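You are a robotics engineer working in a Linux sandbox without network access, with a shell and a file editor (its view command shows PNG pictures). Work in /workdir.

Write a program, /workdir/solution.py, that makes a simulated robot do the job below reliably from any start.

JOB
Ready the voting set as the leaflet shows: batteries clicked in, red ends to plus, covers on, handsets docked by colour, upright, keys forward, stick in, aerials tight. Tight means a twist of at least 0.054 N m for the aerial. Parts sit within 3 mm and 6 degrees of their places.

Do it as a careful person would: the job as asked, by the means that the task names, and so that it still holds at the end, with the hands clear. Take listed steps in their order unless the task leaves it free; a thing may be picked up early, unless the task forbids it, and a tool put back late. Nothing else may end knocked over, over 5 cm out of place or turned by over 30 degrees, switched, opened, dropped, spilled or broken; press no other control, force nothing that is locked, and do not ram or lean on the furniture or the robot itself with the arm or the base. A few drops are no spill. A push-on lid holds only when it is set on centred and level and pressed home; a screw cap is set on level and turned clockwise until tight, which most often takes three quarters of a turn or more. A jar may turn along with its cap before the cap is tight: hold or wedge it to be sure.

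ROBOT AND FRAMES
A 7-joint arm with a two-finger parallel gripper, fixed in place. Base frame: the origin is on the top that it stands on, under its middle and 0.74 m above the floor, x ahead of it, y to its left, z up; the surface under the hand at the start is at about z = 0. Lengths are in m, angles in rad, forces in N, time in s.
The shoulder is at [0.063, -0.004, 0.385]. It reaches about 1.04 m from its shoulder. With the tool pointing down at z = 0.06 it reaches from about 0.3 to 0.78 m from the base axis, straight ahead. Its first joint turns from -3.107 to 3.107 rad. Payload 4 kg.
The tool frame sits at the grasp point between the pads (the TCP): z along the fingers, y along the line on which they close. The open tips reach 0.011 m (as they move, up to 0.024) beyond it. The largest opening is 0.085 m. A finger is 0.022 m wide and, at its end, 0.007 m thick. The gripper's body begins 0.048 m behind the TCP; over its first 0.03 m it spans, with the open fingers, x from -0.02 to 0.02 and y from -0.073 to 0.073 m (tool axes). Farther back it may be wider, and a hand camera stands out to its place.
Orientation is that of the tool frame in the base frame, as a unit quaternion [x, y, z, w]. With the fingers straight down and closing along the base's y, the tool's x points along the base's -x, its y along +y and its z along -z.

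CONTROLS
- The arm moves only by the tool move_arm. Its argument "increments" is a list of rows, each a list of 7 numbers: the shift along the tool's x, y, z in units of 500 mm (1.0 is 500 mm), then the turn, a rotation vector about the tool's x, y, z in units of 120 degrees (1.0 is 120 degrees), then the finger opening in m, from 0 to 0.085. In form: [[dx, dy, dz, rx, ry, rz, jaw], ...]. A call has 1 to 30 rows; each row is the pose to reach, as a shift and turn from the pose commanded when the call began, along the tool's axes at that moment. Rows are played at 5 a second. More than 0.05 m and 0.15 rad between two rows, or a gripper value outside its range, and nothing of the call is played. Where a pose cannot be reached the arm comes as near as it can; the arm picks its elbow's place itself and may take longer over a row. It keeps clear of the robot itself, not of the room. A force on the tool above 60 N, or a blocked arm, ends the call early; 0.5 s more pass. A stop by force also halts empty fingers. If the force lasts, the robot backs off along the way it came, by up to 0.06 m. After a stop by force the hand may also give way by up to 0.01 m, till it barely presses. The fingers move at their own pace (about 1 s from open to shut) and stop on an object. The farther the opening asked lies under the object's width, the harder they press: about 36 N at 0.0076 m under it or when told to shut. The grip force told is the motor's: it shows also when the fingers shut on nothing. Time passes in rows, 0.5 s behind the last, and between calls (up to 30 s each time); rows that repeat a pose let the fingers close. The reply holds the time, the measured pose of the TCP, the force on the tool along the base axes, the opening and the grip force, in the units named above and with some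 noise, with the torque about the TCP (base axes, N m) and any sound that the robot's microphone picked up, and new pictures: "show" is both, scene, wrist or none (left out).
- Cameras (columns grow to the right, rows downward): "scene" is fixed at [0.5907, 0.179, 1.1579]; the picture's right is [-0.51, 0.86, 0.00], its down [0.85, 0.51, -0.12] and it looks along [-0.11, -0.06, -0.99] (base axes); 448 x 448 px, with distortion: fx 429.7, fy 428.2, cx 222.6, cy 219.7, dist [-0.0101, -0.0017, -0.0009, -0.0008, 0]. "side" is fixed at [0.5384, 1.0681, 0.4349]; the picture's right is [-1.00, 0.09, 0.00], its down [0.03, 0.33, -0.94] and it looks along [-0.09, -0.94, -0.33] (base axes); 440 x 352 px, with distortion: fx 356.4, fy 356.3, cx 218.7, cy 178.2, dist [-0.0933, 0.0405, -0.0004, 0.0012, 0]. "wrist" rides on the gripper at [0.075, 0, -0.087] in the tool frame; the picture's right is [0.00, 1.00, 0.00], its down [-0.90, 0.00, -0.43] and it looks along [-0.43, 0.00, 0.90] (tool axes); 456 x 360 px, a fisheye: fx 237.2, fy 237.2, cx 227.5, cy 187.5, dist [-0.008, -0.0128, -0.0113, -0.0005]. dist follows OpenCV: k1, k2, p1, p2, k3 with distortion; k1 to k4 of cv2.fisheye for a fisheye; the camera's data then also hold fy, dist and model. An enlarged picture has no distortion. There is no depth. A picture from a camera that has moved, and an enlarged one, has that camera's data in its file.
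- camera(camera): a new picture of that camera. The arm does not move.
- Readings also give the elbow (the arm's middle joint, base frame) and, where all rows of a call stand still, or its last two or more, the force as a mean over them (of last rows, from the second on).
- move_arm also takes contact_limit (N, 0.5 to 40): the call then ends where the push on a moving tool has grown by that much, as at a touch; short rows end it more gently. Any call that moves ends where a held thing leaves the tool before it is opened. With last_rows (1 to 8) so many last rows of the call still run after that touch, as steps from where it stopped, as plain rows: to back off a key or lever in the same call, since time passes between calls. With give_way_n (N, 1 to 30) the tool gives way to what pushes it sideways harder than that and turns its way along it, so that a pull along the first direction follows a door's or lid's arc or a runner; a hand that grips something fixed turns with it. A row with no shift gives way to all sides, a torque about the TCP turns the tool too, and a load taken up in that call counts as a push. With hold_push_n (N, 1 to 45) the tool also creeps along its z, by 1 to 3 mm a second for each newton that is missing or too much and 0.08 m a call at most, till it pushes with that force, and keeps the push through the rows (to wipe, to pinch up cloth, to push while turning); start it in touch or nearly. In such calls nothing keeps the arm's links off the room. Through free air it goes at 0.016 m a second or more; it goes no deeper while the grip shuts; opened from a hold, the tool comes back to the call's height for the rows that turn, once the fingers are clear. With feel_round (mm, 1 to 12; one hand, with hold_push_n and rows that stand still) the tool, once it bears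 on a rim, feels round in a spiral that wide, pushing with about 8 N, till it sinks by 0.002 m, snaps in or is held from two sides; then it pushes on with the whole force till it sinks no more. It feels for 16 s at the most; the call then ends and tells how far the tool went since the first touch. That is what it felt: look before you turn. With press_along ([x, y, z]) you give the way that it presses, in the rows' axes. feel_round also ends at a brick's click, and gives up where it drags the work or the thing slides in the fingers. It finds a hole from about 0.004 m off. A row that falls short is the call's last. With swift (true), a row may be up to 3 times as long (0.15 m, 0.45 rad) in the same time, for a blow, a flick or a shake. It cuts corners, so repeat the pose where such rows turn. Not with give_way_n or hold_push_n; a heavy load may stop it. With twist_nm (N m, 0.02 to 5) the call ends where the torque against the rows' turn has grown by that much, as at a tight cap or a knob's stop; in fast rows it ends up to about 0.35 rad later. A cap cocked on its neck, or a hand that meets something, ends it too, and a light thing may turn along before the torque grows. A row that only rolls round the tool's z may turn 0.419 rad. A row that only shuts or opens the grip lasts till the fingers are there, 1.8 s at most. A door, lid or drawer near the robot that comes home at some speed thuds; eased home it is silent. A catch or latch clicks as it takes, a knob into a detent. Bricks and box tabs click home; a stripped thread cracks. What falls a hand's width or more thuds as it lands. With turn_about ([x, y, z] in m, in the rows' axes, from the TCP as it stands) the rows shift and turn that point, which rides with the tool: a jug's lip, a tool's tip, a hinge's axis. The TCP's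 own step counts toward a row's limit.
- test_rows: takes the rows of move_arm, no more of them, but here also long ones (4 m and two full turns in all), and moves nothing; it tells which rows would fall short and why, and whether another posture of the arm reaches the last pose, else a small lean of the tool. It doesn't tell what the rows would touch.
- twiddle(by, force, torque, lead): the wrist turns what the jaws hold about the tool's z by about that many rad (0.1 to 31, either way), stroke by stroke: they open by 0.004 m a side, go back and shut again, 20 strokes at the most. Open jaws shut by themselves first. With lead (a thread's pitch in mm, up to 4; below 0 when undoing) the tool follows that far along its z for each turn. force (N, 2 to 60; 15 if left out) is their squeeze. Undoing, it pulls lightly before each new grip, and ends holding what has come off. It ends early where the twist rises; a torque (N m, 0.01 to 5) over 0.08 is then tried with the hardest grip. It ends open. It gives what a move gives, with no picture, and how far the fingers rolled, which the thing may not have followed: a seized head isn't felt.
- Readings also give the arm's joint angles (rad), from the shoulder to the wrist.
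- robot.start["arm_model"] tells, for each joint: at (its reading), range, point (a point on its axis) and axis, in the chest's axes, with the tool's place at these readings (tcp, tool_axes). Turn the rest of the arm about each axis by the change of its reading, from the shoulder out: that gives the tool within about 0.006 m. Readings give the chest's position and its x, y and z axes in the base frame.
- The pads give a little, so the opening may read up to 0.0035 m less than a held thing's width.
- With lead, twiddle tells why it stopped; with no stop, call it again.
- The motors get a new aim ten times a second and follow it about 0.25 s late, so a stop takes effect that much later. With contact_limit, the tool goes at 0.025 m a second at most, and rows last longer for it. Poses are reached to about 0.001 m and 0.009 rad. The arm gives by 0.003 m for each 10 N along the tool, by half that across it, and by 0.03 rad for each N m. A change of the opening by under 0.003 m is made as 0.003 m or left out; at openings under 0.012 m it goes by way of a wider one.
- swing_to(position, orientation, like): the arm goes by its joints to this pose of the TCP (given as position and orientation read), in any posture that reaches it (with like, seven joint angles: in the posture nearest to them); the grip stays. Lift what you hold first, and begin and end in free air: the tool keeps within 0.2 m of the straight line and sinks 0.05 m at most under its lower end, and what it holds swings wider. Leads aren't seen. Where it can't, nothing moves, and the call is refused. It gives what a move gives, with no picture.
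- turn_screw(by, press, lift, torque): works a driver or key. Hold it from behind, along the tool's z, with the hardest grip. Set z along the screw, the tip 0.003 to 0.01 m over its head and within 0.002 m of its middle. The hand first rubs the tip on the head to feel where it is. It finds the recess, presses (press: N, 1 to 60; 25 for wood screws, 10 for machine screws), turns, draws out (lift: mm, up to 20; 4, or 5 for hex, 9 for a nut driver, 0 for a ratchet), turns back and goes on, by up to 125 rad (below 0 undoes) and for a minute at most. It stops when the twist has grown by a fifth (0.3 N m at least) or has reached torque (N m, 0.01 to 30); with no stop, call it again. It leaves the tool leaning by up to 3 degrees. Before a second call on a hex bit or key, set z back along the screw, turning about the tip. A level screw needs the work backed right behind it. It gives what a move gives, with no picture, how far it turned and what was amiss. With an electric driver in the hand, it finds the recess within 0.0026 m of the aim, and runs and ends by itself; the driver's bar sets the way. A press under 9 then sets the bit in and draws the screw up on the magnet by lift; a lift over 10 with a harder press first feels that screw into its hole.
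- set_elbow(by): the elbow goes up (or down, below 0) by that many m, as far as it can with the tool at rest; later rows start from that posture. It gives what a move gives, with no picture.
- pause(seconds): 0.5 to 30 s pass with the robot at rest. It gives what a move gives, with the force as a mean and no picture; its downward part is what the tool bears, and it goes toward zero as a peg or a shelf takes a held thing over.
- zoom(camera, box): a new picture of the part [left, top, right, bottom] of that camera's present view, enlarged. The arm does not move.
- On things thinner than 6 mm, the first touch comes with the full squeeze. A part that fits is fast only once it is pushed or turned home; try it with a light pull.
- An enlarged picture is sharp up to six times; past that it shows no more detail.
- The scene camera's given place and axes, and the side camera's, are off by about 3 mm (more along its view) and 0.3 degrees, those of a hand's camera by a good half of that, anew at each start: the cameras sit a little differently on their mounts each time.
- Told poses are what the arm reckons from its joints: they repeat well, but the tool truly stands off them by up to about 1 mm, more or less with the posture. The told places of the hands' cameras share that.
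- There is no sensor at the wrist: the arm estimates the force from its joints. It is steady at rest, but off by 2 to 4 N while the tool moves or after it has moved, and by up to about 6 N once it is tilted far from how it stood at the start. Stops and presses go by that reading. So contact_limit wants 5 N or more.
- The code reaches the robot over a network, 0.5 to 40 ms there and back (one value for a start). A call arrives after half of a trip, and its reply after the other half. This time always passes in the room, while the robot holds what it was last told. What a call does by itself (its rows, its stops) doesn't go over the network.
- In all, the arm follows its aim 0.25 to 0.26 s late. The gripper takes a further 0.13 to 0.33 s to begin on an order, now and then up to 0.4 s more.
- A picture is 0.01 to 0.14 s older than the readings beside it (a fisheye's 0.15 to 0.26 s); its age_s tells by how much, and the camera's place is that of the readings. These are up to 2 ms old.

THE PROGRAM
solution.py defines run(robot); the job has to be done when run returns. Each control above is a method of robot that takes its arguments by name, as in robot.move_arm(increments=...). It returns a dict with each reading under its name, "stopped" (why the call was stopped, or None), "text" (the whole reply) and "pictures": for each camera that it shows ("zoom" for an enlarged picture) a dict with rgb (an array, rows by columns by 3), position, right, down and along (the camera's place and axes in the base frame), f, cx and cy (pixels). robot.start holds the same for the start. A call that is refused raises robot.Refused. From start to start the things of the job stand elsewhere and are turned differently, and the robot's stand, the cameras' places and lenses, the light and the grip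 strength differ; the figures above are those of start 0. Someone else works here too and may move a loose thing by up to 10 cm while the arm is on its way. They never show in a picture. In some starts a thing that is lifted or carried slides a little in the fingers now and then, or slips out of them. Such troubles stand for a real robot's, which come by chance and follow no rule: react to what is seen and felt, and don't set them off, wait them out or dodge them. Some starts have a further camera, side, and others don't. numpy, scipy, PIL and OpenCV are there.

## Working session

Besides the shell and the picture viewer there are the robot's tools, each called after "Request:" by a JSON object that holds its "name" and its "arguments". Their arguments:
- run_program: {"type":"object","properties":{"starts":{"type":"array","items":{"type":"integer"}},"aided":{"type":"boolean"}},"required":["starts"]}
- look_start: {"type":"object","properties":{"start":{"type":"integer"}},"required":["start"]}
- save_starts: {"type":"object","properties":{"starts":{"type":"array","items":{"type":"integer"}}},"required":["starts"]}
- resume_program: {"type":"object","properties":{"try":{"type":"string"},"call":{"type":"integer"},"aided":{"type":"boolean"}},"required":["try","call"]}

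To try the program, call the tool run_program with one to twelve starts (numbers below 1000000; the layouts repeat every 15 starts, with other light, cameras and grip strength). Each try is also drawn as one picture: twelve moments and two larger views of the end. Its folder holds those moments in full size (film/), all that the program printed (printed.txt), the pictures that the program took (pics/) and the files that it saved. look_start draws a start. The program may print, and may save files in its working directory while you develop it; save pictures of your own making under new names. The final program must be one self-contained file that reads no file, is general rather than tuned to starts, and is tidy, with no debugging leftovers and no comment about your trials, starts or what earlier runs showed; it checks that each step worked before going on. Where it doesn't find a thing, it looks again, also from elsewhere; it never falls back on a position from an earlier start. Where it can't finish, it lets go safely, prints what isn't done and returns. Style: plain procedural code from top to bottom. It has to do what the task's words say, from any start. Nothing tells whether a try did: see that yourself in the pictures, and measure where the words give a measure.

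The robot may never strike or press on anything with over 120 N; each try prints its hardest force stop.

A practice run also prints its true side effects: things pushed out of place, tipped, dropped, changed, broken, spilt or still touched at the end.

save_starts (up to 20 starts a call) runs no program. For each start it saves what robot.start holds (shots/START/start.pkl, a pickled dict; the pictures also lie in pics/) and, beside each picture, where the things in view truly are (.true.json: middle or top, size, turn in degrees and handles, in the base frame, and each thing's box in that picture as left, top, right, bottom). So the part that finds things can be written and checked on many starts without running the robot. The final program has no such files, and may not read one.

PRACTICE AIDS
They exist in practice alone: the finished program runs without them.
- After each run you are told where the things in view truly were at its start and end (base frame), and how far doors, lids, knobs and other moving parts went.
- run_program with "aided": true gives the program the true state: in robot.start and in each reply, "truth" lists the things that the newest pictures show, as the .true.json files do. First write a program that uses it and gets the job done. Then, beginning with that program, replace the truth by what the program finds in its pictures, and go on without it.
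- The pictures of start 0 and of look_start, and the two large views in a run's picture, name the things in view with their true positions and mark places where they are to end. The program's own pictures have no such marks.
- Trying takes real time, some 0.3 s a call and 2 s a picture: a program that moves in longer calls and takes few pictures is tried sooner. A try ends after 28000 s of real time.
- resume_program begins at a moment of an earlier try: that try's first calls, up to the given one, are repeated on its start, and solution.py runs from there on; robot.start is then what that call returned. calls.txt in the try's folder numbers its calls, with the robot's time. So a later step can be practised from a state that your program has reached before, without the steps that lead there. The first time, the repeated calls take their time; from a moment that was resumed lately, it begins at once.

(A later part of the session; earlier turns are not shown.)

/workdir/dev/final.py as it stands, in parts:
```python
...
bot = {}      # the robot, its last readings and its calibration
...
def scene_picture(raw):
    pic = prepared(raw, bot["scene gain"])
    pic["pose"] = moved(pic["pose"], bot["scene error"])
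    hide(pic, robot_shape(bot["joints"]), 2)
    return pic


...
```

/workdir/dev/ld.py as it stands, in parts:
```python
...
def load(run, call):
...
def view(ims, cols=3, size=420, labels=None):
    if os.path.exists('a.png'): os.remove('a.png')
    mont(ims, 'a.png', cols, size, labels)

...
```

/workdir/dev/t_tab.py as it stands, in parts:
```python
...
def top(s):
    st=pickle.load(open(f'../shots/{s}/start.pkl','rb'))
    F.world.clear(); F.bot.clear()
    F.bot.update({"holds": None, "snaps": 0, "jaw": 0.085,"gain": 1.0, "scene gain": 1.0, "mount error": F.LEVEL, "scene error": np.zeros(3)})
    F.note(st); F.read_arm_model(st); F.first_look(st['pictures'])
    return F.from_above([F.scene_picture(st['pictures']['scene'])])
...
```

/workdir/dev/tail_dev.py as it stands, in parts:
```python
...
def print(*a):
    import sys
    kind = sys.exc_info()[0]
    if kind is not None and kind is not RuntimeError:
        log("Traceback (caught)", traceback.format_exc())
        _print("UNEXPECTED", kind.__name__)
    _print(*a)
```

```bash
cd /workdir/dev; cat p6_looking.py; cat t_tab.py; cat t_marg.py
```

```text
# ---------------------------------------------------------------- finding things

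SURE = {"leaflet": 0.45, "dock": 0.7, "handset": 0.68, "cover": 0.72, "battery": 0.55, "rack": 0.45, "holder": 0.42,
        "stick": 0.55, "aerial": 0.55}
WIDE_REACHES = (7, 4, 2.5, 2)
CLOSE_REACHES = (20, 12) + WIDE_REACHES


def layers_of(pic, name):
    layers = [(pic, shape_of(name), PAINT.get(world[name]["kind"], world[name]["colour"]))]
    return layers + [(pic, DOCK_MARKS, "bright"), (pic, DOCK_SLOTS, "dark")] if name == "dock" else layers


def robot_shape(q):
    """The outline of the arm in a posture, and of its stand."""
    (tool,), (points,), _ = forward(q[None])
    shape = [(points[[1, 3]], 0.06), (points[[3, 5]], 0.06), (np.array([points[5], apply(tool, -0.1 * Z)]), 0.052)]
    shape += placed(fingers(bot["width"]) + [box(30, 105, -50, 50, -185, -80), box(-70, -30, -20, 20, -130, -80)], tool)
    return shape + [(apply(T, grid((-1, 1), (-1, 1), (-1, 1)) * half), 0.0) for T, half in STAND[:3]]


def scene_picture(raw):
    pic = prepared(raw, bot["scene gain"])
    pic["pose"] = moved(pic["pose"], bot["scene error"])
    hide(pic, robot_shape(bot["joints"]), 2)
    return pic


def hand_picture(raw):
    pic = prepared(raw, bot["gain"], bot["mount error"])
    if raw.get("model") == "fisheye":
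        rows, columns = np.indices(pic["seen"].shape)
        pic["seen"] *= np.hypot(columns - pic["cx"], rows - pic["cy"]) < 0.97 * pic["f"]
    hide(pic, placed(fingers(bot["width"]), bot["tool"]), 4)
    return pic


def wide_view():
    rest()
    return hand_picture(bot["robot"].camera(camera="wrist")["pictures"]["wrist"])


def close_up(points):
    """An enlarged picture of these points from the hand's camera."""
    rest()
    view = dict(bot["robot"].start["pictures"]["wrist"], pose=bot["tool"] @ CAMERA_MOUNT)
    uv = project(view, points)
    middle, half = (uv.min(0) + uv.max(0)) / 2, np.clip(np.ptp(uv, axis=0).max() / 2 + 14, 30, 150)
    size = np.array(view["rgb"].shape[1::-1])
    middle = np.clip(middle, half, size - half)
    frame = [int(v) for v in (*(middle - half), *(middle + half))]
    return hand_picture(bot["robot"].zoom(camera="wrist", box=frame)["pictures"]["zoom"])


def from_above(pics):
    """Joins pictures taken from one point into an evenly lit view of the table from straight above."""
    eye, pitch = pics[0]["pose"][:3, 3], 0.0015
    xs, ys = np.meshgrid(np.arange(-0.3, 1.1, pitch), np.arange(0.8, -0.8, -pitch))
    ground = np.dstack([xs, ys, np.zeros_like(xs)])
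    total, cover, seen = 0, 0, 0
    for pic in pics:
        uv = project(pic, ground)
        total = total + sample(pic["sharp"], uv)
        cover = cover + sample(np.ones_like(pic["seen"]), uv)
        seen = seen + sample(pic["seen"], uv)
    rgb = total / np.maximum(cover, 0.01)[..., None]
    view = dict(position=eye, right=X, down=-Y, along=-Z, f=eye[2] / pitch, rgb=rgb,
                cx=(eye[0] + 0.3) / pitch, cy=(0.8 - eye[1]) / pitch)
    gain = white_balance(rgb * (seen > 0.99)[..., None])
    wood = presence(prepared(view, gain), "table") * (seen > 0.99)
    light, weight = (cv2.GaussianBlur(cv2.resize(m, None, fx=0.1, fy=0.1, interpolation=cv2.INTER_AREA), (0, 0), 3)
                     for m in (rgb * np.float32(gain) * wood[..., None], wood))
    light = cv2.resize((light + 0.01 * WOOD) / (weight[..., None] + 0.01), rgb.shape[1::-1])
    pic = prepared(view, gain * WOOD / light)
    pic["seen"] = (seen > 0.99).astype(np.float32)
    pic["table"] = np.zeros_like(pic["seen"])
    wood = cv2.morphologyEx((wood > 0.5).astype(np.uint8), cv2.MORPH_OPEN, disc(4))
    count, labels, stats, _ = cv2.connectedComponentsWithStats(wood)
    if count > 1:
        large = 1 + np.flatnonzero(stats[1:, 4] > 0.1 * stats[1:, 4].max())
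        cv2.fillConvexPoly(pic["table"], cv2.convexHull(cv2.findNonZero(np.isin(labels, large).astype(np.uint8))), 1)
    return pic


def spots_on(pic, mask, step):
    """Points of the table's plane, a step apart, that a mask of the picture covers."""
    spots = grid(np.arange(-0.25, 1.05, step), np.arange(-0.75, 0.75, step), (0,))
    return spots[sample(mask, project(pic, spots)) > 0.5]


def spots_round(T, floor, radius, step):
    span = np.arange(-radius, radius + 1e-6, step)
    return grid(span + T[0, 3], span + T[1, 3], (floor,))


def first_look(pictures):
    """Takes the cameras' colour casts and the table's extent from the pictures of the start."""
    scene = scene_picture(pictures["scene"])
    eye, sight = scene["pose"][:3, 3], scene["pose"][:3, 2]
    bot["scene gain"] = table_gain(scene, spots_round(shift(*eye - sight * eye[2] / sight[2]), 0, 0.25, 0.01))
    top = from_above([scene_picture(pictures["scene"])])
    bot["table"] = spots_on(top, cv2.erode(top["table"], disc(50)), 0.02)
    bot["gain"] = table_gain(hand_picture(pictures["wrist"]), bot["table"])


def shade(pic, name):
    """A copy of the picture without what stands in front of a thing or could be taken for it."""
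    pic, thing = dict(pic), world[name]
    eye, spread = pic["pose"][:3, 3], np.linspace(-1, 1, 5)
    targets = apply(thing["pose"], grid(spread, spread, (-1, 1)) * HALF[thing["kind"]])
    rays = (eye + np.linspace(0.2, 0.96, 30)[:, None, None] * (targets - eye)).reshape(1, -1, 3)
    for other, near in world.items():
        if other in (name, thing["on"], "leaflet") or near["pose"] is None or near["on"] in names("handset"):
            continue
        if (other == bot["holds"] or near["on"] == name or near["colour"] == thing["colour"] and other != "dock"
                or distance(rays, 0.002, [(near["pose"], HALF[near["kind"]])])[0] < 0):
            hide(pic, body_of(other), 3)
    return pic


def find_leaflet(pic, spots):
    """The leaflet's pose: roughly from its print, for several ranges of heading, then from the sheet's edges."""
    best, most = None, 1.1
    for heading in np.arange(-180, 180, 45) * DEG:
        rough, score = search(pic, "leaflet", "print", LEVEL, spots, (heading, heading + 45 * DEG))
        for x, y, yaw in grid(range(-4, 5, 2), (0, 1.5, 3), (-5, 0, 5)) if score > SURE["leaflet"] else ():
            start = rough @ flat(0.01 * x, 0.01 * y, 0, yaw * DEG)
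            T, share = fit(layers_of(pic, "leaflet"), start, (0.02, 0.02, 0, 0, 0, 0.1), reaches=(16, 10, 6, 3))
            if share + score > most:
                best, most = T, share + score
    return best


def find(pic, name, spots, reaches=(4, 2.5, 2), leniency=1.0):
    """Where, among the spots, the picture shows a thing resting as it last did; None if nowhere."""
    thing = world[name]
    kind = thing["kind"]
    if kind == "leaflet":
        return find_leaflet(pic, spots)
    T, score = search(pic, kind, thing["colour"], attitude(thing["last"]), spots)
    if score < SURE[kind] * leniency:
        return None
    T = fit(layers_of(pic, name)[:1], T, (0.005, 0.005, 0, 0, 0, 0.1), reaches=reaches)[0]
    twin = pose(turn(Z, np.pi)[:3, :3] @ T[:3, :3], T[:3, 3])
    if thing["last"] is None:
        return max(T, twin, key=lambda D: stripes(pic, D).max(1).sum()) if kind == "dock" else T
    return T if kind == "battery" else min(T, twin, key=lambda option: gap(option, thing["last"])[1])


def stripes(pic, dock):
    """How much of each colour (rows) shows on the stripe before each slot (columns)."""
    points = np.array([apply(dock, grid(np.arange(-18, 19, 6) + x, (-46, -42), (22,)) * MM) for x in SLOTS])
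    return np.array([level_of(pic, presence(pic, colour), points)[0] for colour in COLOURS])


def first_sight(pic, name, T):
    """Notes what a thing that is seen for the first time tells: the colours of the slots, the holder's load."""
    world[name]["pose"] = T
    if name == "dock":
        levels = stripes(pic, T)
        order = max(itertools.permutations(range(3)), key=lambda order: levels[range(3), order].sum())
        bot["slots"] = {colour: SLOTS[k] * MM for colour, k in zip(COLOURS, order)}
    if name == "holder":
        for kind, seats in POCKETS.items():
            for load, seat in zip(names(kind), seats):
                put(load, T @ seat, "holder")


def spot(whole, wanted):
    """Looks for the wanted things in a view from above, first where they were; returns those that it does not show."""
    pic, missing = dict(whole), list(wanted)

    def settle_on(name, T):
        put(name, T)
        missing.remove(name)
        for member in family(name):
            hide(pic, body_of(member))

    for name, thing in world.items():
        if thing["pose"] is not None and not any(name in family(other) for other in wanted):
            hide(pic, body_of(name))
    for name in wanted:
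        thing, last, step = world[name], world[name]["last"], search_step(world[name]["kind"])
        if last is not None and not thing["unsure"] and not thing["odd"]:
            T = find(pic, name, spots_round(last, 0, step, step), leniency=0.6)
            if T is not None:
                settle_on(name, last if gap(T, last)[0] < 0.006 and gap(T, last)[1] < 0.15 else T)
    for name in missing:
        forget(name)
    for name in list(missing):
        thing = world[name]
        if thing["last"] is None or thing["kind"] not in RESTS:
            T = find(pic, name, spots_on(pic, pic["table"], search_step(thing["kind"])))
            if T is not None and thing["last"] is None:
                first_sight(pic, name, T)
        else:
            T = find_fallen(whole, name)
        if T is not None:
            settle_on(name, T)
    return missing


def park(points):
    """Lifts the arm to where it hides the fewest of these points from the scene camera."""
    view = prepared(bot["robot"].start["pictures"]["scene"])
    uv = project(view, points)
    goals = [flat(0.06, 0, 0, a) @ hand_down((0.32, 0, 0.45), 0) for a in np.arange(-120, 61, 15) * DEG]
    q, cost = postures(goals)
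    cost += [np.mean(sample(draw(view, robot_shape(posture)), uv)) * 100 for posture in q]
    k = np.argmin(cost + 1.5 * np.abs(q[:, 0] - bot["joints"][0]))
    travel(goals[k], q[k])
    rest()


def scene_view():
    rows, columns = bot["robot"].start["pictures"]["scene"]["rgb"].shape[:2]
    tiles = [[x, y, x + columns // 2 + 4, y + rows // 2 + 4] for x in (0, columns // 2 - 4) for y in (0, rows // 2 - 4)]
    replies = [bot["robot"].zoom(camera="scene", box=tile) for tile in tiles]
    return from_above([scene_picture(reply["pictures"]["zoom"]) for reply in replies])


def scan():
    """Looks for all that stands on its own: with the scene camera and the arm aside, then from the hand."""
    wanted = [name for name, thing in world.items() if thing["on"] is None and name != bot["holds"]
              and (thing["last"] is not None or thing["kind"] not in ("stick", "aerial"))
              and (name != "leaflet" or thing["pose"] is None)]
    unseen = bot["table"]
    for _ in range(2):
        park(unseen)
        pic = scene_view()
        inner = spots_on(pic, cv2.erode(pic["table"], disc(50)), 0.02)
        bot["table"] = np.unique(np.vstack([bot["table"], inner]), axis=0)
        unseen = np.vstack([bot["table"][:1], spots_on(pic, pic["table"] * (1 - pic["seen"]), 0.02)])
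        wanted = spot(pic, wanted)
        if not wanted:
            break
    last = next((world[name]["last"] for name in wanted if world[name]["last"] is not None), bot["tool"])
    views = [flat(0.06, 0, 0, a) @ hand_down((r, 0, 0.26), 0, pitch)
             for a in np.arange(-100, 101, 40) * DEG for r, pitch in ((0.34, 0), (0.66, 25 * DEG))]
    views = [hand_down((*last[:2, 3], 0.24), a * 120 * DEG) for a in range(3)] + views
    for view in sorted(views, key=lambda T: gap(T, last)[0]) if wanted else ():
        (q,), (cost,) = passable([[view, view]], hand_balls(0.085) + [0, 0, 0, 0.03], obstacles())
        if wanted and cost < np.inf and np.linalg.norm(bot["table"][:, :2] - view[:2, 3], axis=1).min() < 0.1:
            travel(view, q)
            wanted = spot(from_above([wide_view()]), wanted)


def survey():
    """Finds the things and examines those that have fallen; looks again for any that is not where it seemed."""
    for _ in range(3):
        scan()
        doubtful = [name for name, thing in world.items() if thing["unsure"] and thing["pose"] is not None]
        for name in doubtful:
            examine(name)
        if all(world[name]["pose"] is not None for name in doubtful):
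            return


def look_around():
    """Checks that the things near the hand are where they were, and follows any that has been moved."""
    wide = wide_view()
    for name, thing in world.items():
        if thing["pose"] is None or thing["on"] or thing["odd"] or name in (bot["holds"], "leaflet"):
            continue
        T, kind = thing["pose"], thing["kind"]
        if distance(bot["tool"][None, None, :3, 3], 0, [(T, HALF[kind])])[0] > 0.2:
            continue
        pic, floor, how, step = shade(wide, name), extent(name)[0], attitude(T), search_step(kind)
        top = grid(np.linspace(-0.8, 0.8, 5), (-0.6, 0, 0.6), (0.5,)) * (np.abs(how[:3, :3]) @ HALF[kind])
        bare, seen = level_of(pic, presence(pic, "table"), apply(T @ inverse(how), top))
        if seen < 0.25:
            continue
        near, share = fit(layers_of(pic, name)[:1], T, (0.003, 0.003, 0, 0, 0, 0.03), reaches=WIDE_REACHES)
        if share > 0.65 and bare < 0.5 or kind in ("rack", "holder"):
            if share > 0.65 and seen > 0.95:
                put(name, near)
            continue
        found = find(pic, name, spots_round(T, floor, 3 * step, step), WIDE_REACHES)
        if found is None and bare > 0.5:
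            found = find(pic, name, spots_round(T, 0, 0.12, step), WIDE_REACHES)
            if found is None:
                lost(name, "is no longer where it was")
        if found is not None and (bare > 0.5 or fit(layers_of(pic, name)[:1], found, [0] * 6, reaches=(2,))[1] > share):
            put(name, found)


def top_mark(pic, name, T):
    """How clearly a handset in this pose shows the marks of its top: keys, cover seams, red ends or plus signs."""
    def levels(colour, xs, ys, z):
        points = np.array([apply(T, grid((x,), ys, (z,)) * MM) for x in xs])
        found, seen = level_of(pic, likeness(pic, colour), points)
        return found if seen.min() > 0.3 else found * np.nan

    filled = [world[other]["seat"][1, 3] / MM for other in family(name) if world[other]["kind"] == "battery"]
    squareness = facing(pic, T)
    if -0.5 < squareness < 0.7:
        return np.nan
    if squareness < 0:
        return sum(levels("dark", xs, (-19, 19), -11.5).max() for xs in ((-30, -29), (54, 55)))
    if model_of(name) == "handset":
        return sum(levels("dark", x + np.arange(-1, 1.1, 0.2), range(-20, 21, 2), 11.5).max() for x in (-30.2, 36.2))
    if filled:
        return levels("red", (21, 23), [y + side for y in filled for side in (-2, 0, 2)], 6.5).max()
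    if squareness < 0.83:
        return np.nan
    xs = np.arange(11.3, 17.4, 0.4)
    arms = [(0, (-11.4, -6.4, 6.4, 11.4)), (-2.6, (-8.9, 8.9)), (2.6, (-8.9, 8.9))]
    return np.min([levels("pale", xs + x, ys, -6.5) for x, ys in arms], 0).max()


def close_reaches(pic, T):
    return np.geomspace(np.clip(0.003 * pic["f"] / gap(pic["pose"], T)[0], 12, 35), 2, 7)


def on_bay(pic, name, T):
    """A handset's pose refined on the dark floor and the print of its empty cells, where they show."""
    eye, pic = apply(inverse(T), pic["pose"][:3, 3]) / MM, dict(pic)
    batteries = [other for other in family(name) if world[other]["kind"] == "battery"]
    if model_of(name) != "open handset" or len(batteries) == 2 or eye[2] < 0.6 * np.linalg.norm(eye):
        return T
    for other in batteries:
        hide(pic, placed(SHAPES["battery"], T @ world[other]["seat"]), 6)
    rim = eye[:2] + (np.array([(-23, -17), (29, 17)]) - eye[:2]) * (eye[2] + 6.5) / (eye[2] - 4)
    (x0, y0), (x1, y1) = np.clip(rim, (-22, -16), (28, 16))
    layers = [(pic, [box(x0, x1, y0, y1, -6.5, -6.5)], "dark"), (pic, CELL_PRINT, "bright")]
    fitted, share = fit(layers, T, (0.002, 0.0005, 0, 0, 0, 0.005), T, close_reaches(pic, T))
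    return fitted if share > 0.5 else T


def on_stud(pic, T, near):
    """The dock's pose T, or its last one, shifted onto the stud near a point; T itself if no stud shows there."""
    dock = world["dock"]["pose"] if T is None else T
    for stud, pin in zip(STUDS, STUD_PINS):
        if np.linalg.norm((apply(dock, stud) - near)[:2]) < 0.02:
            slack = (0.003, 0.003, 0, 0, 0, 0)
            fitted, share = fit([(pic, [pin], "brass")], dock, slack, reaches=close_reaches(pic, dock))
            return fitted if share > 0.4 else T
    return T


def right_way_round(pic, name, T):
    """A handset's pose, turned end for end if its marks say so."""
    thing, twin = world[name], T @ turn(Z, np.pi)
    lead = top_mark(pic, name, T) - top_mark(pic, name, twin)
    needed = 0.3 if thing["top known"] else 0.15 if model_of(name) == "open handset" else 0.05
    thing["top known"] |= abs(lead) > needed
    return fit(layers_of(pic, name), twin, (0.002, 0.002, 0.0003, 0, 0, 0.02))[0] if lead < -needed else T


def best_fit(pic, name, slack, steps=(0, -4, 4)):
    """The best of the fits to a picture, begun so many mm beside a thing's pose; None if none is good."""
    best, needed = None, 0.35
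    for v in sorted(grid(steps, steps, (0,)) * MM, key=np.linalg.norm):
        start = moved(world[name]["pose"], v)
        T, share = fit(layers_of(pic, name), start, slack, reaches=close_reaches(pic, start))
        if share > needed:
            best, needed = T, share + 0.06
        needed = max(needed, 0.55)
        if needed > 0.9:
            break
    return best


def locate(name, near=None):
    """Measures a resting thing, or the part of it near a point, in an enlarged picture."""
    thing = world[name]
    if thing["pose"] is None:
        trouble(f"the {name} has not been found")
    if thing["on"] is None and not thing["odd"]:
        put(name, moved(thing["pose"], -extent(name)[0] * Z))
    T, half = thing["pose"], HALF[thing["kind"]]
    points = apply(T, grid((-1, 1), (-1, 1), (-1, 1)) * (half + 0.003))
    if near is not None:
        points = apply(T, np.clip(apply(inverse(T), near) + grid((-0.07, 0.07), (-0.07, 0.07), (0,)), -half, half))
    pic = shade(close_up(points), name)
    if name == "stick" and thing["on"] is None:
        thing["pose"] = plug_end([pic], T, 0, 0.45)
    lean = 0.02 * (thing["kind"] == "aerial" and stands(name))
    T = best_fit(pic, name, (0.004, 0.004, 0.0006, lean, lean, 0.05))
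    if name == "dock":
        T = on_stud(pic, T, near)
    if T is None:
        lost(name, "does not show clearly")
    if thing["kind"] == "handset":
        T = on_bay(pic, name, right_way_round(pic, name, T))
    if thing["kind"] == "cover" and abs(facing(pic, T)) > 0.55:
        T = outside_out(pic, T)
    if name == "stick" and thing["on"] == "holder":
        put("holder", moved(world["holder"]["pose"], (T - thing["pose"])[:3, 3] * [1, 1, 0]))
    put(name, T, thing["on"])


def regard():
    """Measures how the held thing sits between the pads, in which it can slide and pivot; tells whether it shows.

    The stick is too small to tell its distance by, so it is taken to have slid down rather than sideways.
    An aerial's nut hardly shows against the dock, so only a good fit counts for it.
    """
    name, tool = bot["holds"], bot["tool"]
    pic = shade(close_up(np.vstack([part for part, _ in body_of(name)])), name)
    layers, reaches = layers_of(pic, name), close_reaches(pic, world[name]["pose"])
    T, best = fit(layers, world[name]["pose"], (0.001, 0.0003, 0.002, 0.004, 0.02, 0.004), tool, reaches)
    for x, z, pitch in sorted(grid((0, -4, 4, -9, 9), (0, 5), (0, -12, 12)), key=np.linalg.norm):
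        if best < (0.5 if pitch else 0.85):
            start = tool @ shift(x * MM, 0, z * MM + 0.015) @ turn(Y, pitch * DEG) @ shift(z=-0.015) @ bot["held"]
            other, share = fit(layers, start, (0.004, 0.0003, 0.002, 0.004, 0.12, 0.004), tool, reaches)
            if share > max(0.7, best + 0.12):
                T, best = other, share
    if name == "stick":
        sight, sideways = world[name]["pose"][:3, 3] - pic["pose"][:3, 3], np.array([1, 1, 0.06])
        T = moved(T, -sight * ((T - world[name]["pose"])[:3, 3] * sideways @ sight) / (sight * sideways @ sight))
    if best > (0.52 if world[name]["kind"] == "aerial" else 0.3):
        bot["held"] = inverse(tool) @ T
        put(name, T)
    return best > 0.3


def calibrate():
    """Takes the hand camera's colour cast and, from the finger pads against bare table, its true seat."""
    set_jaw(0.085)
    pads, eye = [pad(bot["width"], 1), pad(bot["width"], -1)], CAMERA_MOUNT[:3, 3]
    corners = np.vstack([points for points, _ in pads])
    sights = corners[::3] - eye
    rays = np.vstack([eye + sights / sights[:, 2:] * (z - eye[2]) for z in np.linspace(0, 0.1, 6)])
    views = np.array([hand_down(spot + 0.1 * Z, a * DEG) for spot in bot["table"][::7] for a in range(0, 360, 45)])
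    behind = carried(views, rays)
    bare = inland(behind.reshape(-1, 3)).reshape(len(views), -1).min(1) + 0.06
    bare = np.minimum(np.minimum(bare, distance(behind, 0, obstacles())), 0.04)
    handy = np.argsort(np.abs(np.linalg.norm(views[:, :2, 3], axis=1) - 0.5) - 20 * bare)[:200]
    views, bare, layers = views[handy], bare[handy], []
    q, cost = passable([[view, view] for view in views], hand_balls(0.085) + [0, 0, 0, 0.02], obstacles())
    while len(layers) < 3 and cost.min() < np.inf:
        k = np.argmin(cost - 100 * bare + 0.1 * np.abs(q - bot["joints"]).max(1))
        travel(views[k], q[k])
        cost[[np.all(np.less(gap(view, views[k]), (0.05, 0.5))) for view in views]] = np.inf
        if not layers:
            bot["gain"] = bot["gain"] * white_balance(wide_view()["image"])
        pic = close_up(apply(bot["tool"], corners))
        pic.update(pose=CAMERA_MOUNT, seen=np.ones_like(pic["seen"]))
        hide(pic, finger_backs(bot["width"]), 4)
        layers.append((pic, placed(pads, shift(*-eye)), "dark"))
    T, share = fit(layers, shift(*eye), [0.003] * 3 + [0.005] * 3, reaches=CLOSE_REACHES)
    if share > 0.4:
        bot["mount error"] = inverse(CAMERA_MOUNT) @ inverse(T @ shift(*-eye)) @ CAMERA_MOUNT


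def align_scene():
    """Takes the scene camera's error from where the hand's camera finds the dock."""
    before = world["dock"]["pose"]
    views = [before @ hand_down((0, 0, 0.25), a * 90 * DEG, 15 * DEG) for a in range(4)]
    q, cost = passable([[view, view] for view in views], hand_balls(0.085) + [0, 0, 0, 0.01], obstacles())
    for k in np.argsort(cost)[:np.sum(cost < np.inf)]:
        travel(views[k], q[k])
        T = best_fit(wide_view(), "dock", (0.01, 0.01, 0, 0, 0, 0.03), (0, -8, 8))
        if T is not None and gap(T, before)[0] < 0.025:
            bot["scene error"] = T[:3, 3] - before[:3, 3]
            for name, thing in world.items():
                if thing["on"] is None and thing["pose"] is not None:
                    put(name, moved(thing["pose"], bot["scene error"]))
            return
from t_marg import *
def top(s):
    st=pickle.load(open(f'../shots/{s}/start.pkl','rb'))
    F.world.clear(); F.bot.clear()
    F.bot.update({"holds": None, "snaps": 0, "jaw": 0.085,"gain": 1.0, "scene gain": 1.0, "mount error": F.LEVEL, "scene error": np.zeros(3)})
    F.note(st); F.read_arm_model(st); F.first_look(st['pictures'])
    return F.from_above([F.scene_picture(st['pictures']['scene'])])
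def marg(s):
    pic=top(s); D=cv2.distanceTransform(pic['table'].astype(np.uint8),cv2.DIST_L2,3)-cv2.distanceTransform(1-pic['table'].astype(np.uint8),cv2.DIST_L2,3)
    d=json.load(open(f'../shots/{s}/pics/000_scene.true.json')); d=d if isinstance(d,list) else d['things']
    C=np.array([t['centre'] for t in d]); m=F.sample(D,F.project(pic,C))*1.5
    return round(float(m.min())),s,d[m.argmin()]['name'],round(float(pic['table'].sum()*0.0015**2),2)
def im(pic):
    a=np.clip(pic['image'],0,255).astype(np.uint8).copy()
    w=F.presence(pic,'table')>0.5; a[~w]=(a[~w]*[0.8,0.6,1]).astype(np.uint8)
    cv2.drawContours(a,cv2.findContours(pic['table'].astype(np.uint8),0,1)[0],-1,(255,0,0),3); return a
if __name__=='__main__':
    S=sorted(int(os.path.basename(p)) for p in glob.glob('../shots/*'))
    R=sorted(mp.Pool(2).map(marg,S)); print(R[:14]); print(sorted(R,key=lambda r:r[3])[:8])
    L=[r[1] for r in R[:6]]+[5001,5002]
    view([im(first_view('051_start153'))]+[im(top(s)) for s in L],3,420,['153']+[str(s) for s in L])
import os; os.environ['OMP_NUM_THREADS']='1'; os.environ['OPENBLAS_NUM_THREADS']='1'
from ld import *
import json, multiprocessing as mp
cv2.setNumThreads(1)
def truth(lay):
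    d=json.load(open(f'../shots/{lay}/pics/000_scene.true.json')); return d if isinstance(d,list) else d['things']
def first_view(run):
    d=glob.glob(f'/workdir/runs/{run}*')[0]
    zs=sorted(os.path.basename(p)[:-4] for p in glob.glob(d+'/pics/*_zoom.png'))[:4]
    load(run,int(zs[0][:3])+2)
    st=pickle.load(open(d+'/start.pkl','rb')); q=F.bot['joints']
    F.bot.update({"gain":1.0,"scene gain":1.0,"scene error":np.zeros(3),"mount error":F.LEVEL}); F.note(st); F.first_look(st['pictures']); F.bot['joints']=q
    return F.from_above([F.scene_picture(rawpic(run,z)) for z in zs])
def one(run):
    try: pic=first_view(run)
    except Exception as e: return run,repr(e)
    out=[]
    for t in truth(int(run.split('start')[1])%15):
        k=next((k for k in ('cover','battery','handset','dock') if k in t['name']),None)
        if not k: continue
        col={'battery':'yellow','dock':'dark'}.get(k,t['name'].split()[0])
        T,s=F.search(pic,k,col,F.LEVEL,F.spots_round(F.shift(*t['centre']),0,0.02,F.search_step(k)))
        out.append((round(s-F.SURE[k],2),k,col,np.round(t['centre'][:2],2).tolist(),round(float(F.sample(pic['seen'],F.project(pic,np.array([t['centre']])))[0]),1)))
    return run,sorted(out)
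if __name__=='__main__':
    runs=[os.path.basename(p) for p in sorted(glob.glob('/workdir/runs/04[4689]*')+glob.glob('/workdir/runs/05*'))]
    R=mp.Pool(2).map(one,runs)
    print([r for r in R if isinstance(r[1],str)][:3])
    A=sorted((o,r) for r,out in R if not isinstance(out,str) for o in out if o[-1]>0.5)
    for a in A[:16]: print(a)
    for k in ('cover','battery','handset','dock'): print(k,np.percentile([o[0] for o,r in A if o[1]==k],[1,5,50]))
```

View /workdir/dev/a.png

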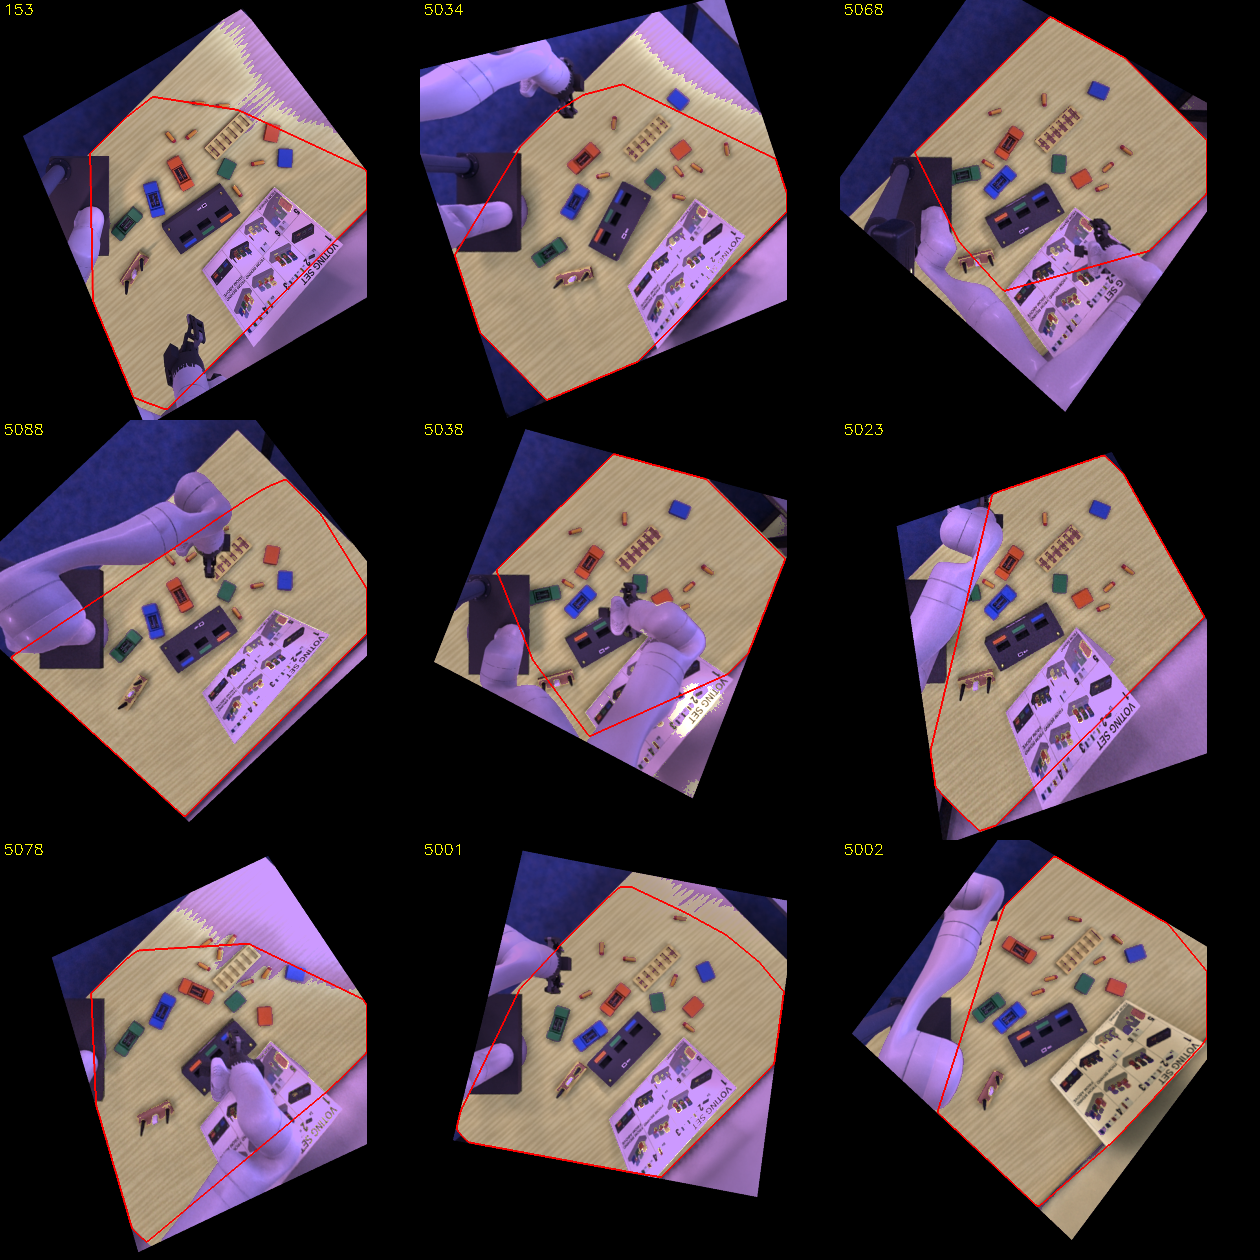

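```bash
cd /workdir/dev; cat p8_job.py; cat ld.py; diff old1/p3_before_wb.py p3_vision.py; diff old1/p6_before_wb.py p6_looking.py
```

```text
# ---------------------------------------------------------------- the job

def straight(grasp):
    return grasp["pitch"] == 0 and grasp["offset"] == 0


def need(*wanted):
    for name in wanted:
        if world[name]["pose"] is None:
            trouble(f"the {name} has not been found")


def cells(handset, sides=(-1, 1)):
    """The poses of a handset's empty cells; the red end points to the plus mark, at the top."""
    filled = [world[name]["seat"][1, 3] for name in family(handset) if world[name]["kind"] == "battery"]
    return [(world[handset]["pose"] @ shift(0.003, side * 0.009, 0), 0) for side in sides
            if not any(side * y > 0 for y in filled)]


def over(handset):
    """The handiest pose of the hand above a handset's bay, its posture and its cost."""
    paths = [[world[handset]["pose"] @ hand_down((0.003, 0, z), a) for z in (0.085, 0.025)] for a in (0, np.pi)]
    q, cost = passable(paths, hand_balls(0.066), obstacles(family(handset)))
    k = np.argmin(cost + 0.05 * np.abs(q - bot["joints"]).max(1))
    return paths[k][0], q[k], cost[k]


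def look_into(handset):
    hover, q, cost = over(handset)
    if cost == np.inf:
        trouble(f"the hand cannot get over the {handset}")
    set_jaw(min(bot["jaw"], 0.066))
    travel(hover, q)
    look_around()
    locate(handset)


def lay_ready(handset):
    """Sees that a handset lies on its keys where batteries and cover can be set in from above."""
    need(handset)
    if world[handset]["pose"][2, 2] < 0.9 or over(handset)[2] > 0.8:
        move_aside(handset, [LEVEL])
    if not world[handset]["top known"]:
        look_into(handset)


def click_battery(name, handset, cell, snaps):
    """Presses home a battery in a cell. One that was found lying there needs no click if it sits at full depth."""
    put(name, moved(cell, 0.004 * Z))
    top = press_home(cell[:3, 3] + 0.0114 * Z, 0.004)
    if bot["snaps"] == snaps and not (world[name]["odd"] and 0.0165 < top < 0.0192):
        world[name]["balked"] += 1
        lost(name, "did not click in")
    put_home(name, cell, handset)


def fit_battery(handset, count):
    """Clicks a battery into a handset, unless it holds that many already."""
    if len(set(family(handset)) & set(names("battery"))) >= count:
        return
    lay_ready(handset)
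    loose = [name for name in names("battery") if not world[name]["home"] and world[name]["pose"] is not None]
    if not loose:
        trouble("no further battery has been found")
    loose.sort(key=lambda name: gap(world[name]["pose"], world[handset]["pose"])[0])

    def goals():
        return [(moved(cell, 0.008 * Z), cost) for cell, cost in cells(handset)]

    def suits(grasp):
        return straight(grasp) and grasp["width"] < 0.02

    if not any(take_for(name, suits, goals, handset) for name in loose):
        name = next((name for name in loose if open_grasps(name, grasps(name), obstacles([name]))), loose[0])
        fetch(name, LEVEL, suits, goals, handset)
    goal = line_up(goals, handset)
    if not world[handset]["top known"]:
        trouble(f"the plus marks in the {handset} do not show")
    snaps = bot["snaps"]
    pushed = tuck_in(goal, -goal[:3, 0])
    press(bot["tool"][2, 3] - 0.003, 2)
    put(handset, pushed @ world[handset]["pose"])
    click_battery(let_go(0.0016), handset, moved(pushed @ goal, -0.008 * Z), snaps)


def fit_cover(colour):
    """Sets a cover on the handset of its colour and presses it home."""
    name, handset = f"{colour} cover", f"{colour} handset"
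    if world[name]["home"]:
        return
    lay_ready(handset)
    need(name)

    def goals():
        return [(world[handset]["pose"] @ flat(0.003, 0, 0.0135, a), 0) for a in (0, np.pi)]

    def suits(grasp):
        return straight(grasp) and grasp["width"] < 0.06

    fetch(name, LEVEL, suits, goals, handset)
    goal = line_up(goals, handset)
    snaps = bot["snaps"]
    pushed = tuck_in(goal, goal[:3, 0] * np.sign(goal[:3, 0] @ bot["tool"][:3, 0]))
    press(bot["tool"][2, 3] - 0.007, 4)
    put(handset, pushed @ world[handset]["pose"])
    let_go()
    press_home(apply(pushed, goal[:3, 3]), 0.002)
    if bot["snaps"] == snaps:
        lost(name, "did not click on")
    put_home(name, moved(pushed @ goal, -0.0072 * Z), handset)


def draw_dock_near():
    """Slides the dock a little, by the wall of its middle slot, if a stud is too far for the upright hand."""
    def reach(dock):
        return np.linalg.norm(apply(dock, STUDS)[:, :2] - bot["points"][1, :2], axis=1).max()

    need("dock", *names("handset"))
    if reach(world["dock"]["pose"]) < 0.716 or len(family("dock")) > 1:
        return
    steps = np.arange(-36, 37, 4) * MM
    moves = grid(steps, steps, np.arange(-12, 13, 4) * DEG)
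    moves = sorted(moves, key=lambda move: np.linalg.norm(move * (1, 1, 0.12)))
    moves = [flat(x, y, 0, a) for x, y, a in moves if np.hypot(x, y) < 0.037]
    grips = [hand_down((0, -0.0442, 0.008 + tip_reach(0.0316)), a) for a in (0, np.pi)]
    dock = world["dock"]["pose"]
    moves = [move for move in moves if reach(dock @ move) < 0.71]
    boxes = obstacles(["dock"])
    move = next((move for move in moves if room(dock @ move, thing_balls("dock"), boxes)[0] > 0.006), None)
    if move is None:
        move_aside(min(names("handset"), key=lambda name: gap(world[name]["pose"], dock)[0]), [UPRIGHT])
        trouble("there was no room to draw the dock nearer")
    paths = [[dock @ shift(z=0.07) @ grip, dock @ grip, dock @ move @ grip] for grip in grips]
    q, cost = passable(paths, hand_balls(0.044), boxes)
    if cost.min() == np.inf:
        trouble("the hand cannot get at the dock")
    grip = grips[cost.argmin()]
    set_jaw(0.044)
    travel(paths[cost.argmin()][0], q[cost.argmin()])
    look_around()
    locate("dock", dock[:3, 3])
    dock = world["dock"]["pose"]
    glide(dock @ shift(z=0.05) @ grip)
    if not approach(dock @ grip):
        trouble("the hand met something at the dock")
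    set_jaw(0.028)
    glide(dock @ move @ grip, stride=0.003, contact_limit=20)
    put("dock", levelled(pose(bot["tool"][:3, :3], (*bot["tool"][:2, 3], (dock @ grip)[2, 3])) @ inverse(grip)))
    set_jaw(0.044)
    nudge(0.07 * Z, stride=0.015)
    locate("dock", dock[:3, 3])


def slot(colour):
    """The pose of a docked handset: upright, with its keys toward the stripe."""
    return world["dock"]["pose"] @ flat(bot["slots"][colour], -0.0161, 0.0605, -90 * DEG) @ UPRIGHT


def dock_handset(colour):
    """Stands a handset in the slot of its colour."""
    name = f"{colour} handset"
    if world[name]["home"]:
        return
    need(name, "dock")
    if not world[name]["top known"]:
        lay_ready(name)

    def goals():
        return [(moved(slot(colour), 0.018 * Z), 0)]

    def suits(grasp):
        return straight(grasp) and grasp["width"] > 0.04

    fetch(name, UPRIGHT, suits, goals)
    if not world[name]["top known"]:
        trouble(f"the top of the {name} cannot be told from its foot")
    enter(goals, 0.006)
    level = (slot(colour) @ inverse(bot["held"]))[2, 3]
    if press(level - 0.004, 10, 0.002) > level + 0.009:
        nudge(0.03 * Z, stride=0.005)
        trouble(f"the {name} sticks in its slot")
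    let_go(0.005)
    put_home(name, slot(colour), "dock")
    nudge(0.055 * Z, stride=0.015)


def plug_stick():
    """Pushes the receiver stick into its port till it clicks."""
    name = "stick"
    if world[name]["home"]:
        return
    need(name, "dock")

    def goals():
        return [(world["dock"]["pose"] @ flat(0.04, 0.04, 0.0415, a), 0) for a in (0, np.pi)]

    def suits(grasp):
        return 0.015 < grasp["width"] < 0.02

    fetch(name, LEVEL, suits, goals)
    snaps = bot["snaps"]
    goal = enter(goals, 0.0035, 11)
    press(bot["tool"][2, 3] - 0.008, 20, 0.002)
    let_go(0.005)
    put(name, goal, "dock")
    if bot["snaps"] == snaps:
        press_home(goal[:3, 3] + 0.0225 * Z, 0.005)
    else:
        nudge(0.05 * Z, stride=0.015)
    if bot["snaps"] == snaps:
        lost(name, "did not click in")
    put_home(name, moved(goal, -0.0058 * Z), "dock")


def twiddle(by, torque):
    """Turns the aerial between the fingers; returns how far they rolled and why they stopped."""
    reply = note(bot["robot"].twiddle(by=by, force=25, torque=torque, lead=float(np.sign(by))))
    bot["jaw"] = bot["width"]
    return abs(float(reply["text"].split("fingers rolled:")[1].split()[0])), reply["stopped"] or ""


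def screw_aerial(stud):
    """Screws an aerial onto a stud until the twist rises twice running."""
    if any(world[name]["home"] and world[name]["seat"][:2, 3] @ stud[:2] > 0 for name in names("aerial")):
        return
    need("dock")
    loose = [name for name in names("aerial") if not world[name]["home"] and world[name]["pose"] is not None]
    if not loose:
        trouble("no further aerial has been found")
    name = min(loose, key=lambda name: np.linalg.norm(world[name]["pose"][:2, 3]))

    def goals():
        return [(world["dock"]["pose"] @ flat(*stud + 0.0515 * Z, a * DEG), 0) for a in range(0, 360, 45)]

    fetch(name, LEVEL, straight, goals)
    regard()
    goal = enter(goals, 0.003)
    level = (goal @ inverse(bot["held"]))[2, 3]
    if press(level - 0.006, 3) < level - 0.0045:
        nudge(0.03 * Z, stride=0.01)
        trouble(f"the {name} misses its stud")
    bot["holds"] = None
    turned, stops, why = 0.0, 0, ""
    while stops < 2 and turned < 40 and "nothing" not in why:
        rolled, why = twiddle(15, 0.1 if stops else 0.08)
        turned += rolled + 0.2
        stops = 0 if "twist" not in why else 1 + stops * (rolled < 0.5)
    if stops < 2 or turned < 15:
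        if "nothing" not in why:
            twiddle(-min(turned + 3, 31), 0.3)
        set_jaw(0.002)
        bot["holds"] = name
        nudge(0.03 * Z, stride=0.005, contact_limit=10)
        trouble(f"the {name} does not screw on")
    set_jaw(0.024)
    put_home(name, moved(goal, -0.0045 * Z), "dock")
    nudge(0.055 * Z, stride=0.015)


def put_right():
    """Clicks in or leaves what has fallen into its place, and sets down on the table what else lies awry."""
    for name in sorted((name for name in world if world[name]["odd"] and world[name]["pose"] is not None),
                       key=lambda name: -extent(name)[1]):
        thing = world[name]
        for handset in names("handset") if thing["kind"] == "battery" and thing["balked"] < 2 else ():
            for k, (cell, _) in enumerate(cells(handset) if world[handset]["pose"] is not None else ()):
                off = inverse(cell) @ thing["pose"]
                if np.linalg.norm(off[:3, 3] - 0.004 * Z) < 0.005 and off[0, 0] > 0.98 and thing["odd"]:
                    look_into(handset)
                    click_battery(name, handset, cells(handset)[k][0], bot["snaps"])
        if model_of(name) == "handset" and thing["top known"] and world["dock"]["pose"] is not None:
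            if np.all(np.less(gap(thing["pose"], slot(thing["colour"])), (0.004, 0.15))):
                put_home(name, slot(thing["colour"]), "dock")
        if thing["odd"]:
            move_aside(name)


def get_ready():
    if not bot["calibrated"]:
        need("dock", "leaflet")
        calibrate()
        align_scene()
        bot["calibrated"] = True


def work():
    """Goes through the steps; after trouble it frees the hand, looks again and takes up what is not done."""
    steps = [("finding the things", get_ready)]
    steps += [(f"batteries in the {colour} handset", fit_battery, f"{colour} handset", count)
              for colour in COLOURS for count in (1, 2)]
    steps += [(f"the {colour} cover", fit_cover, colour) for colour in COLOURS]
    steps += [("bringing the dock within reach", draw_dock_near)]
    steps += [(f"docking the {colour} handset", dock_handset, colour) for colour in COLOURS]
    steps += [("the stick", plug_stick), ("the left aerial", screw_aerial, STUDS[0]),
              ("the right aerial", screw_aerial, STUDS[1])]
    left, setbacks = steps, []
    while left and setbacks.count(len(left)) < 12:
        try:
            free_hand()
            survey()
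            put_right()
            for k, (_, step, *arguments) in enumerate(steps):
                left = steps[k:] if len(steps) - k < len(left) else left
                step(*arguments)
            left = []
        except Exception as why:
            print(f"{left[0][0]}: {why}")
            setbacks.append(len(left))
    return [step[0] for step in left]


def finish():
    """Leaves the hand empty and clear of the things."""
    try:
        free_hand()
        park(bot["table"])
    except Exception as why:
        print(f"clearing the hand: {why}")
        if bot["holds"]:
            nudge(-bot["tool"][2, 3] * Z, stride=0.005, contact_limit=6)
            let_go()
            back_off()


def run(robot):
    world.clear()
    bot.clear()
    bot.update({"robot": robot, "holds": None, "snaps": 0, "misses": [], "bumps": [], "jaw": 0.085,
                "gain": 1.0, "scene gain": 1.0, "mount error": LEVEL, "scene error": np.zeros(3), "calibrated": False})
    note(robot.start)
    read_arm_model(robot.start)
    add("leaflet", "leaflet", "print")
    add("dock", "dock", "dark")
    for kind, colour in itertools.product(("handset", "cover"), COLOURS):
        add(f"{colour} {kind}", kind, colour)
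    for number in range(1, 7):
        add(f"battery {number}", "battery", "yellow")
    for name in ("rack", "holder", "stick", "aerial 1", "aerial 2"):
        add(name, name.split()[0], PAINT[name.split()[0]])
    first_look(robot.start["pictures"])
    nudge(max(0.45 - bot["tool"][2, 3], 0) * Z)
    left = work()
    finish()
    print("Not done: " + "; ".join(dict.fromkeys(left)) if left else "The voting set is ready.")
import pickle, sys, numpy as np
sys.path.insert(0, '/workdir/dev')
import final as F
def load(run, call):
    import glob; f = open(glob.glob(f'/workdir/runs/{run}*')[0] + '/states.pkl', 'rb'); best = None
    while True:
        try:
            s = pickle.load(f); c = pickle.load(f)
        except Exception: break
        if c > call: break
        best = s, c
    (b, w), c = best
    F.bot.clear(); F.bot.update(b); F.world.clear(); F.world.update(w)
    return c
def show(T):
    return "None" if T is None else "[" + " ".join(f"{v:.1f}" for v in np.r_[T[:3, 3] * 1000, F.rotvec(T) / F.DEG]) + "]"
import glob, cv2, os
def fits(run):
    f = open(glob.glob(f'/workdir/runs/{run}*')[0] + '/fits.pkl', 'rb'); out = []
    while True:
        try: out.append(pickle.load(f))
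        except Exception: return out
def repic(rec, width=None):
    raw, name, T, gain, tool = rec
    pic = F.prepared(raw, gain); pic['pose'] = raw['pose']
    if width is None: pic['seen'] = raw['seen']
    else: F.hide(pic, F.placed(F.fingers(width), tool), 4)
    return pic
def overlay(pic, layers, T, gamma=1):
    im = np.clip(255 * (pic["image"] / 255) ** gamma * (0.6 + 0.4 * pic["seen"][..., None]), 0, 255).astype(np.uint8)
    for shape, _ in layers:
        s, n, b = F.outline(pic, shape, T)
        for u in F.project(pic, F.apply(T, s)) + n * b[:, None] if len(s) else ():
            cv2.circle(im, tuple(int(v) for v in np.round(np.clip(u, -999, 999) * 8)), 5, (255, 0, 255), -1, cv2.LINE_AA, 3)
    return im
from mont import mont
def view(ims, cols=3, size=420, labels=None):
    if os.path.exists('a.png'): os.remove('a.png')
    mont(ims, 'a.png', cols, size, labels)

def falls(run):
    f = open(glob.glob(f'/workdir/runs/{run}*')[0] + '/falls.pkl', 'rb')
    while True:
        try: pics, name, spots, state, truth = pickle.load(f)
        except Exception: return
        for pic in pics:
            pic['image'] = pic['image'].astype(np.float32); pic['seen'] = pic['seen'].astype(np.float32)
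            pic['hsv'] = cv2.cvtColor(pic['image'] + 3, cv2.COLOR_RGB2HSV); pic['maps'] = {}
        b, w = pickle.loads(state)
        F.bot.clear(); F.bot.update(b); F.world.clear(); F.world.update(w)
        yield pics, name, spots.astype(float), truth
def err(name, T, truth):
    if T is None or truth is None: return "None"
    k = F.world[name]['kind']
    dy = (F.yaw_of(T) / F.DEG - truth['yaw'] + 90) % 180 - 90
    tilt = np.arccos(np.clip(T[2, 2], -1, 1)) / F.DEG if k != 'battery' else np.arcsin(abs(T[2, 0])) / F.DEG
    return '(%5.1f %5.1f %5.1f y%4.0f t%4.0f)' % (*(T[:3, 3] - truth['centre']) * 1000, dy, tilt)
def rawpic(run, name):
    import json
    d = glob.glob(f'/workdir/runs/{run}*')[0] + '/pics/' + name
    raw = json.load(open(d + '.json')); raw['rgb'] = cv2.imread(d + '.png')[..., ::-1].copy()
    return {k: np.array(v) if isinstance(v, list) else v for k, v in raw.items()}
44c44,45
<     pic["image"] = cv2.GaussianBlur(raw["rgb"].astype(np.float32), (0, 0), 0.7) * np.float32(gain)
---
>     pic["sharp"] = raw["rgb"].astype(np.float32) * np.float32(gain)
>     pic["image"] = cv2.GaussianBlur(pic["sharp"], (0, 0), 0.7)
50a52,58
> def table_gain(pic, spots):
>     """Gains that give the table its usual tone, from spots on it most of which are bare."""
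>     uv = project(pic, spots)
>     uv = uv[sample(pic["seen"], uv) > 0.99]
>     return WOOD / np.median(sample(pic["image"], uv), 0) if len(uv) > 20 else np.ones(3)
> 
> 
52c60
<     """Gains that give the table, the commonest warm colour in view, its usual tone."""
---
>     """The same for a roughly balanced picture, in which the table is the commonest warm colour."""
25c25
<     pic = prepared(raw)
---
>     pic = prepared(raw, bot["scene gain"])
65c65
<         total = total + sample(pic["rgb"].astype(np.float32), uv)
---
>         total = total + sample(pic["sharp"], uv)
97a98,107
> def first_look(pictures):
>     """Takes the cameras' colour casts and the table's extent from the pictures of the start."""
>     scene = scene_picture(pictures["scene"])
>     eye, sight = scene["pose"][:3, 3], scene["pose"][:3, 2]
>     bot["scene gain"] = table_gain(scene, spots_round(shift(*eye - sight * eye[2] / sight[2]), 0, 0.25, 0.01))
>     top = from_above([scene_picture(pictures["scene"])])
>     bot["table"] = spots_on(top, cv2.erode(top["table"], disc(50)), 0.02)
>     bot["gain"] = table_gain(hand_picture(pictures["wrist"]), bot["table"])
> 
> 
429c439
<             bot["gain"] = white_balance(wide_view()["rgb"])
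---
>             bot["gain"] = bot["gain"] * white_balance(wide_view()["image"])
```

```bash
cd /workdir/dev; cat > t_raw.py <<'E'
from t_tab import *
L=[5002,5078,5034,5001,5014,5058]
ims=[];lab=[]
for s in L:
    st=pickle.load(open(f'../shots/{s}/start.pkl','rb'))
    top(s)
    print(s,F.bot['scene gain'].round(2),np.round(F.bot['gain'],2))
    ims.append(st['pictures']['scene']['rgb']); lab.append(str(s))
for s in L[:3]:
    top(s); st=pickle.load(open(f'../shots/{s}/start.pkl','rb'))
    ims.append(np.clip(F.scene_picture(st['pictures']['scene'])['image'],0,255).astype(np.uint8)); lab.append(str(s)+' gain')
view(ims,3,420,lab)
E
python3 t_raw.py
```

```text
5002 [1.99 1.64 1.5 ] [1.2  1.11 1.07]
5078 [1.19 1.21 1.24] [1.09 1.09 1.12]
5034 [1.44 1.46 1.48] [1.21 1.2  1.18]
5001 [0.99 0.94 0.93] [1.06 1.04 1.08]
5014 [1.71 1.5  1.41] [1.2  1.1  1.07]
5058 [1.82 1.92 2.13] [1.56 1.63 1.81]
```

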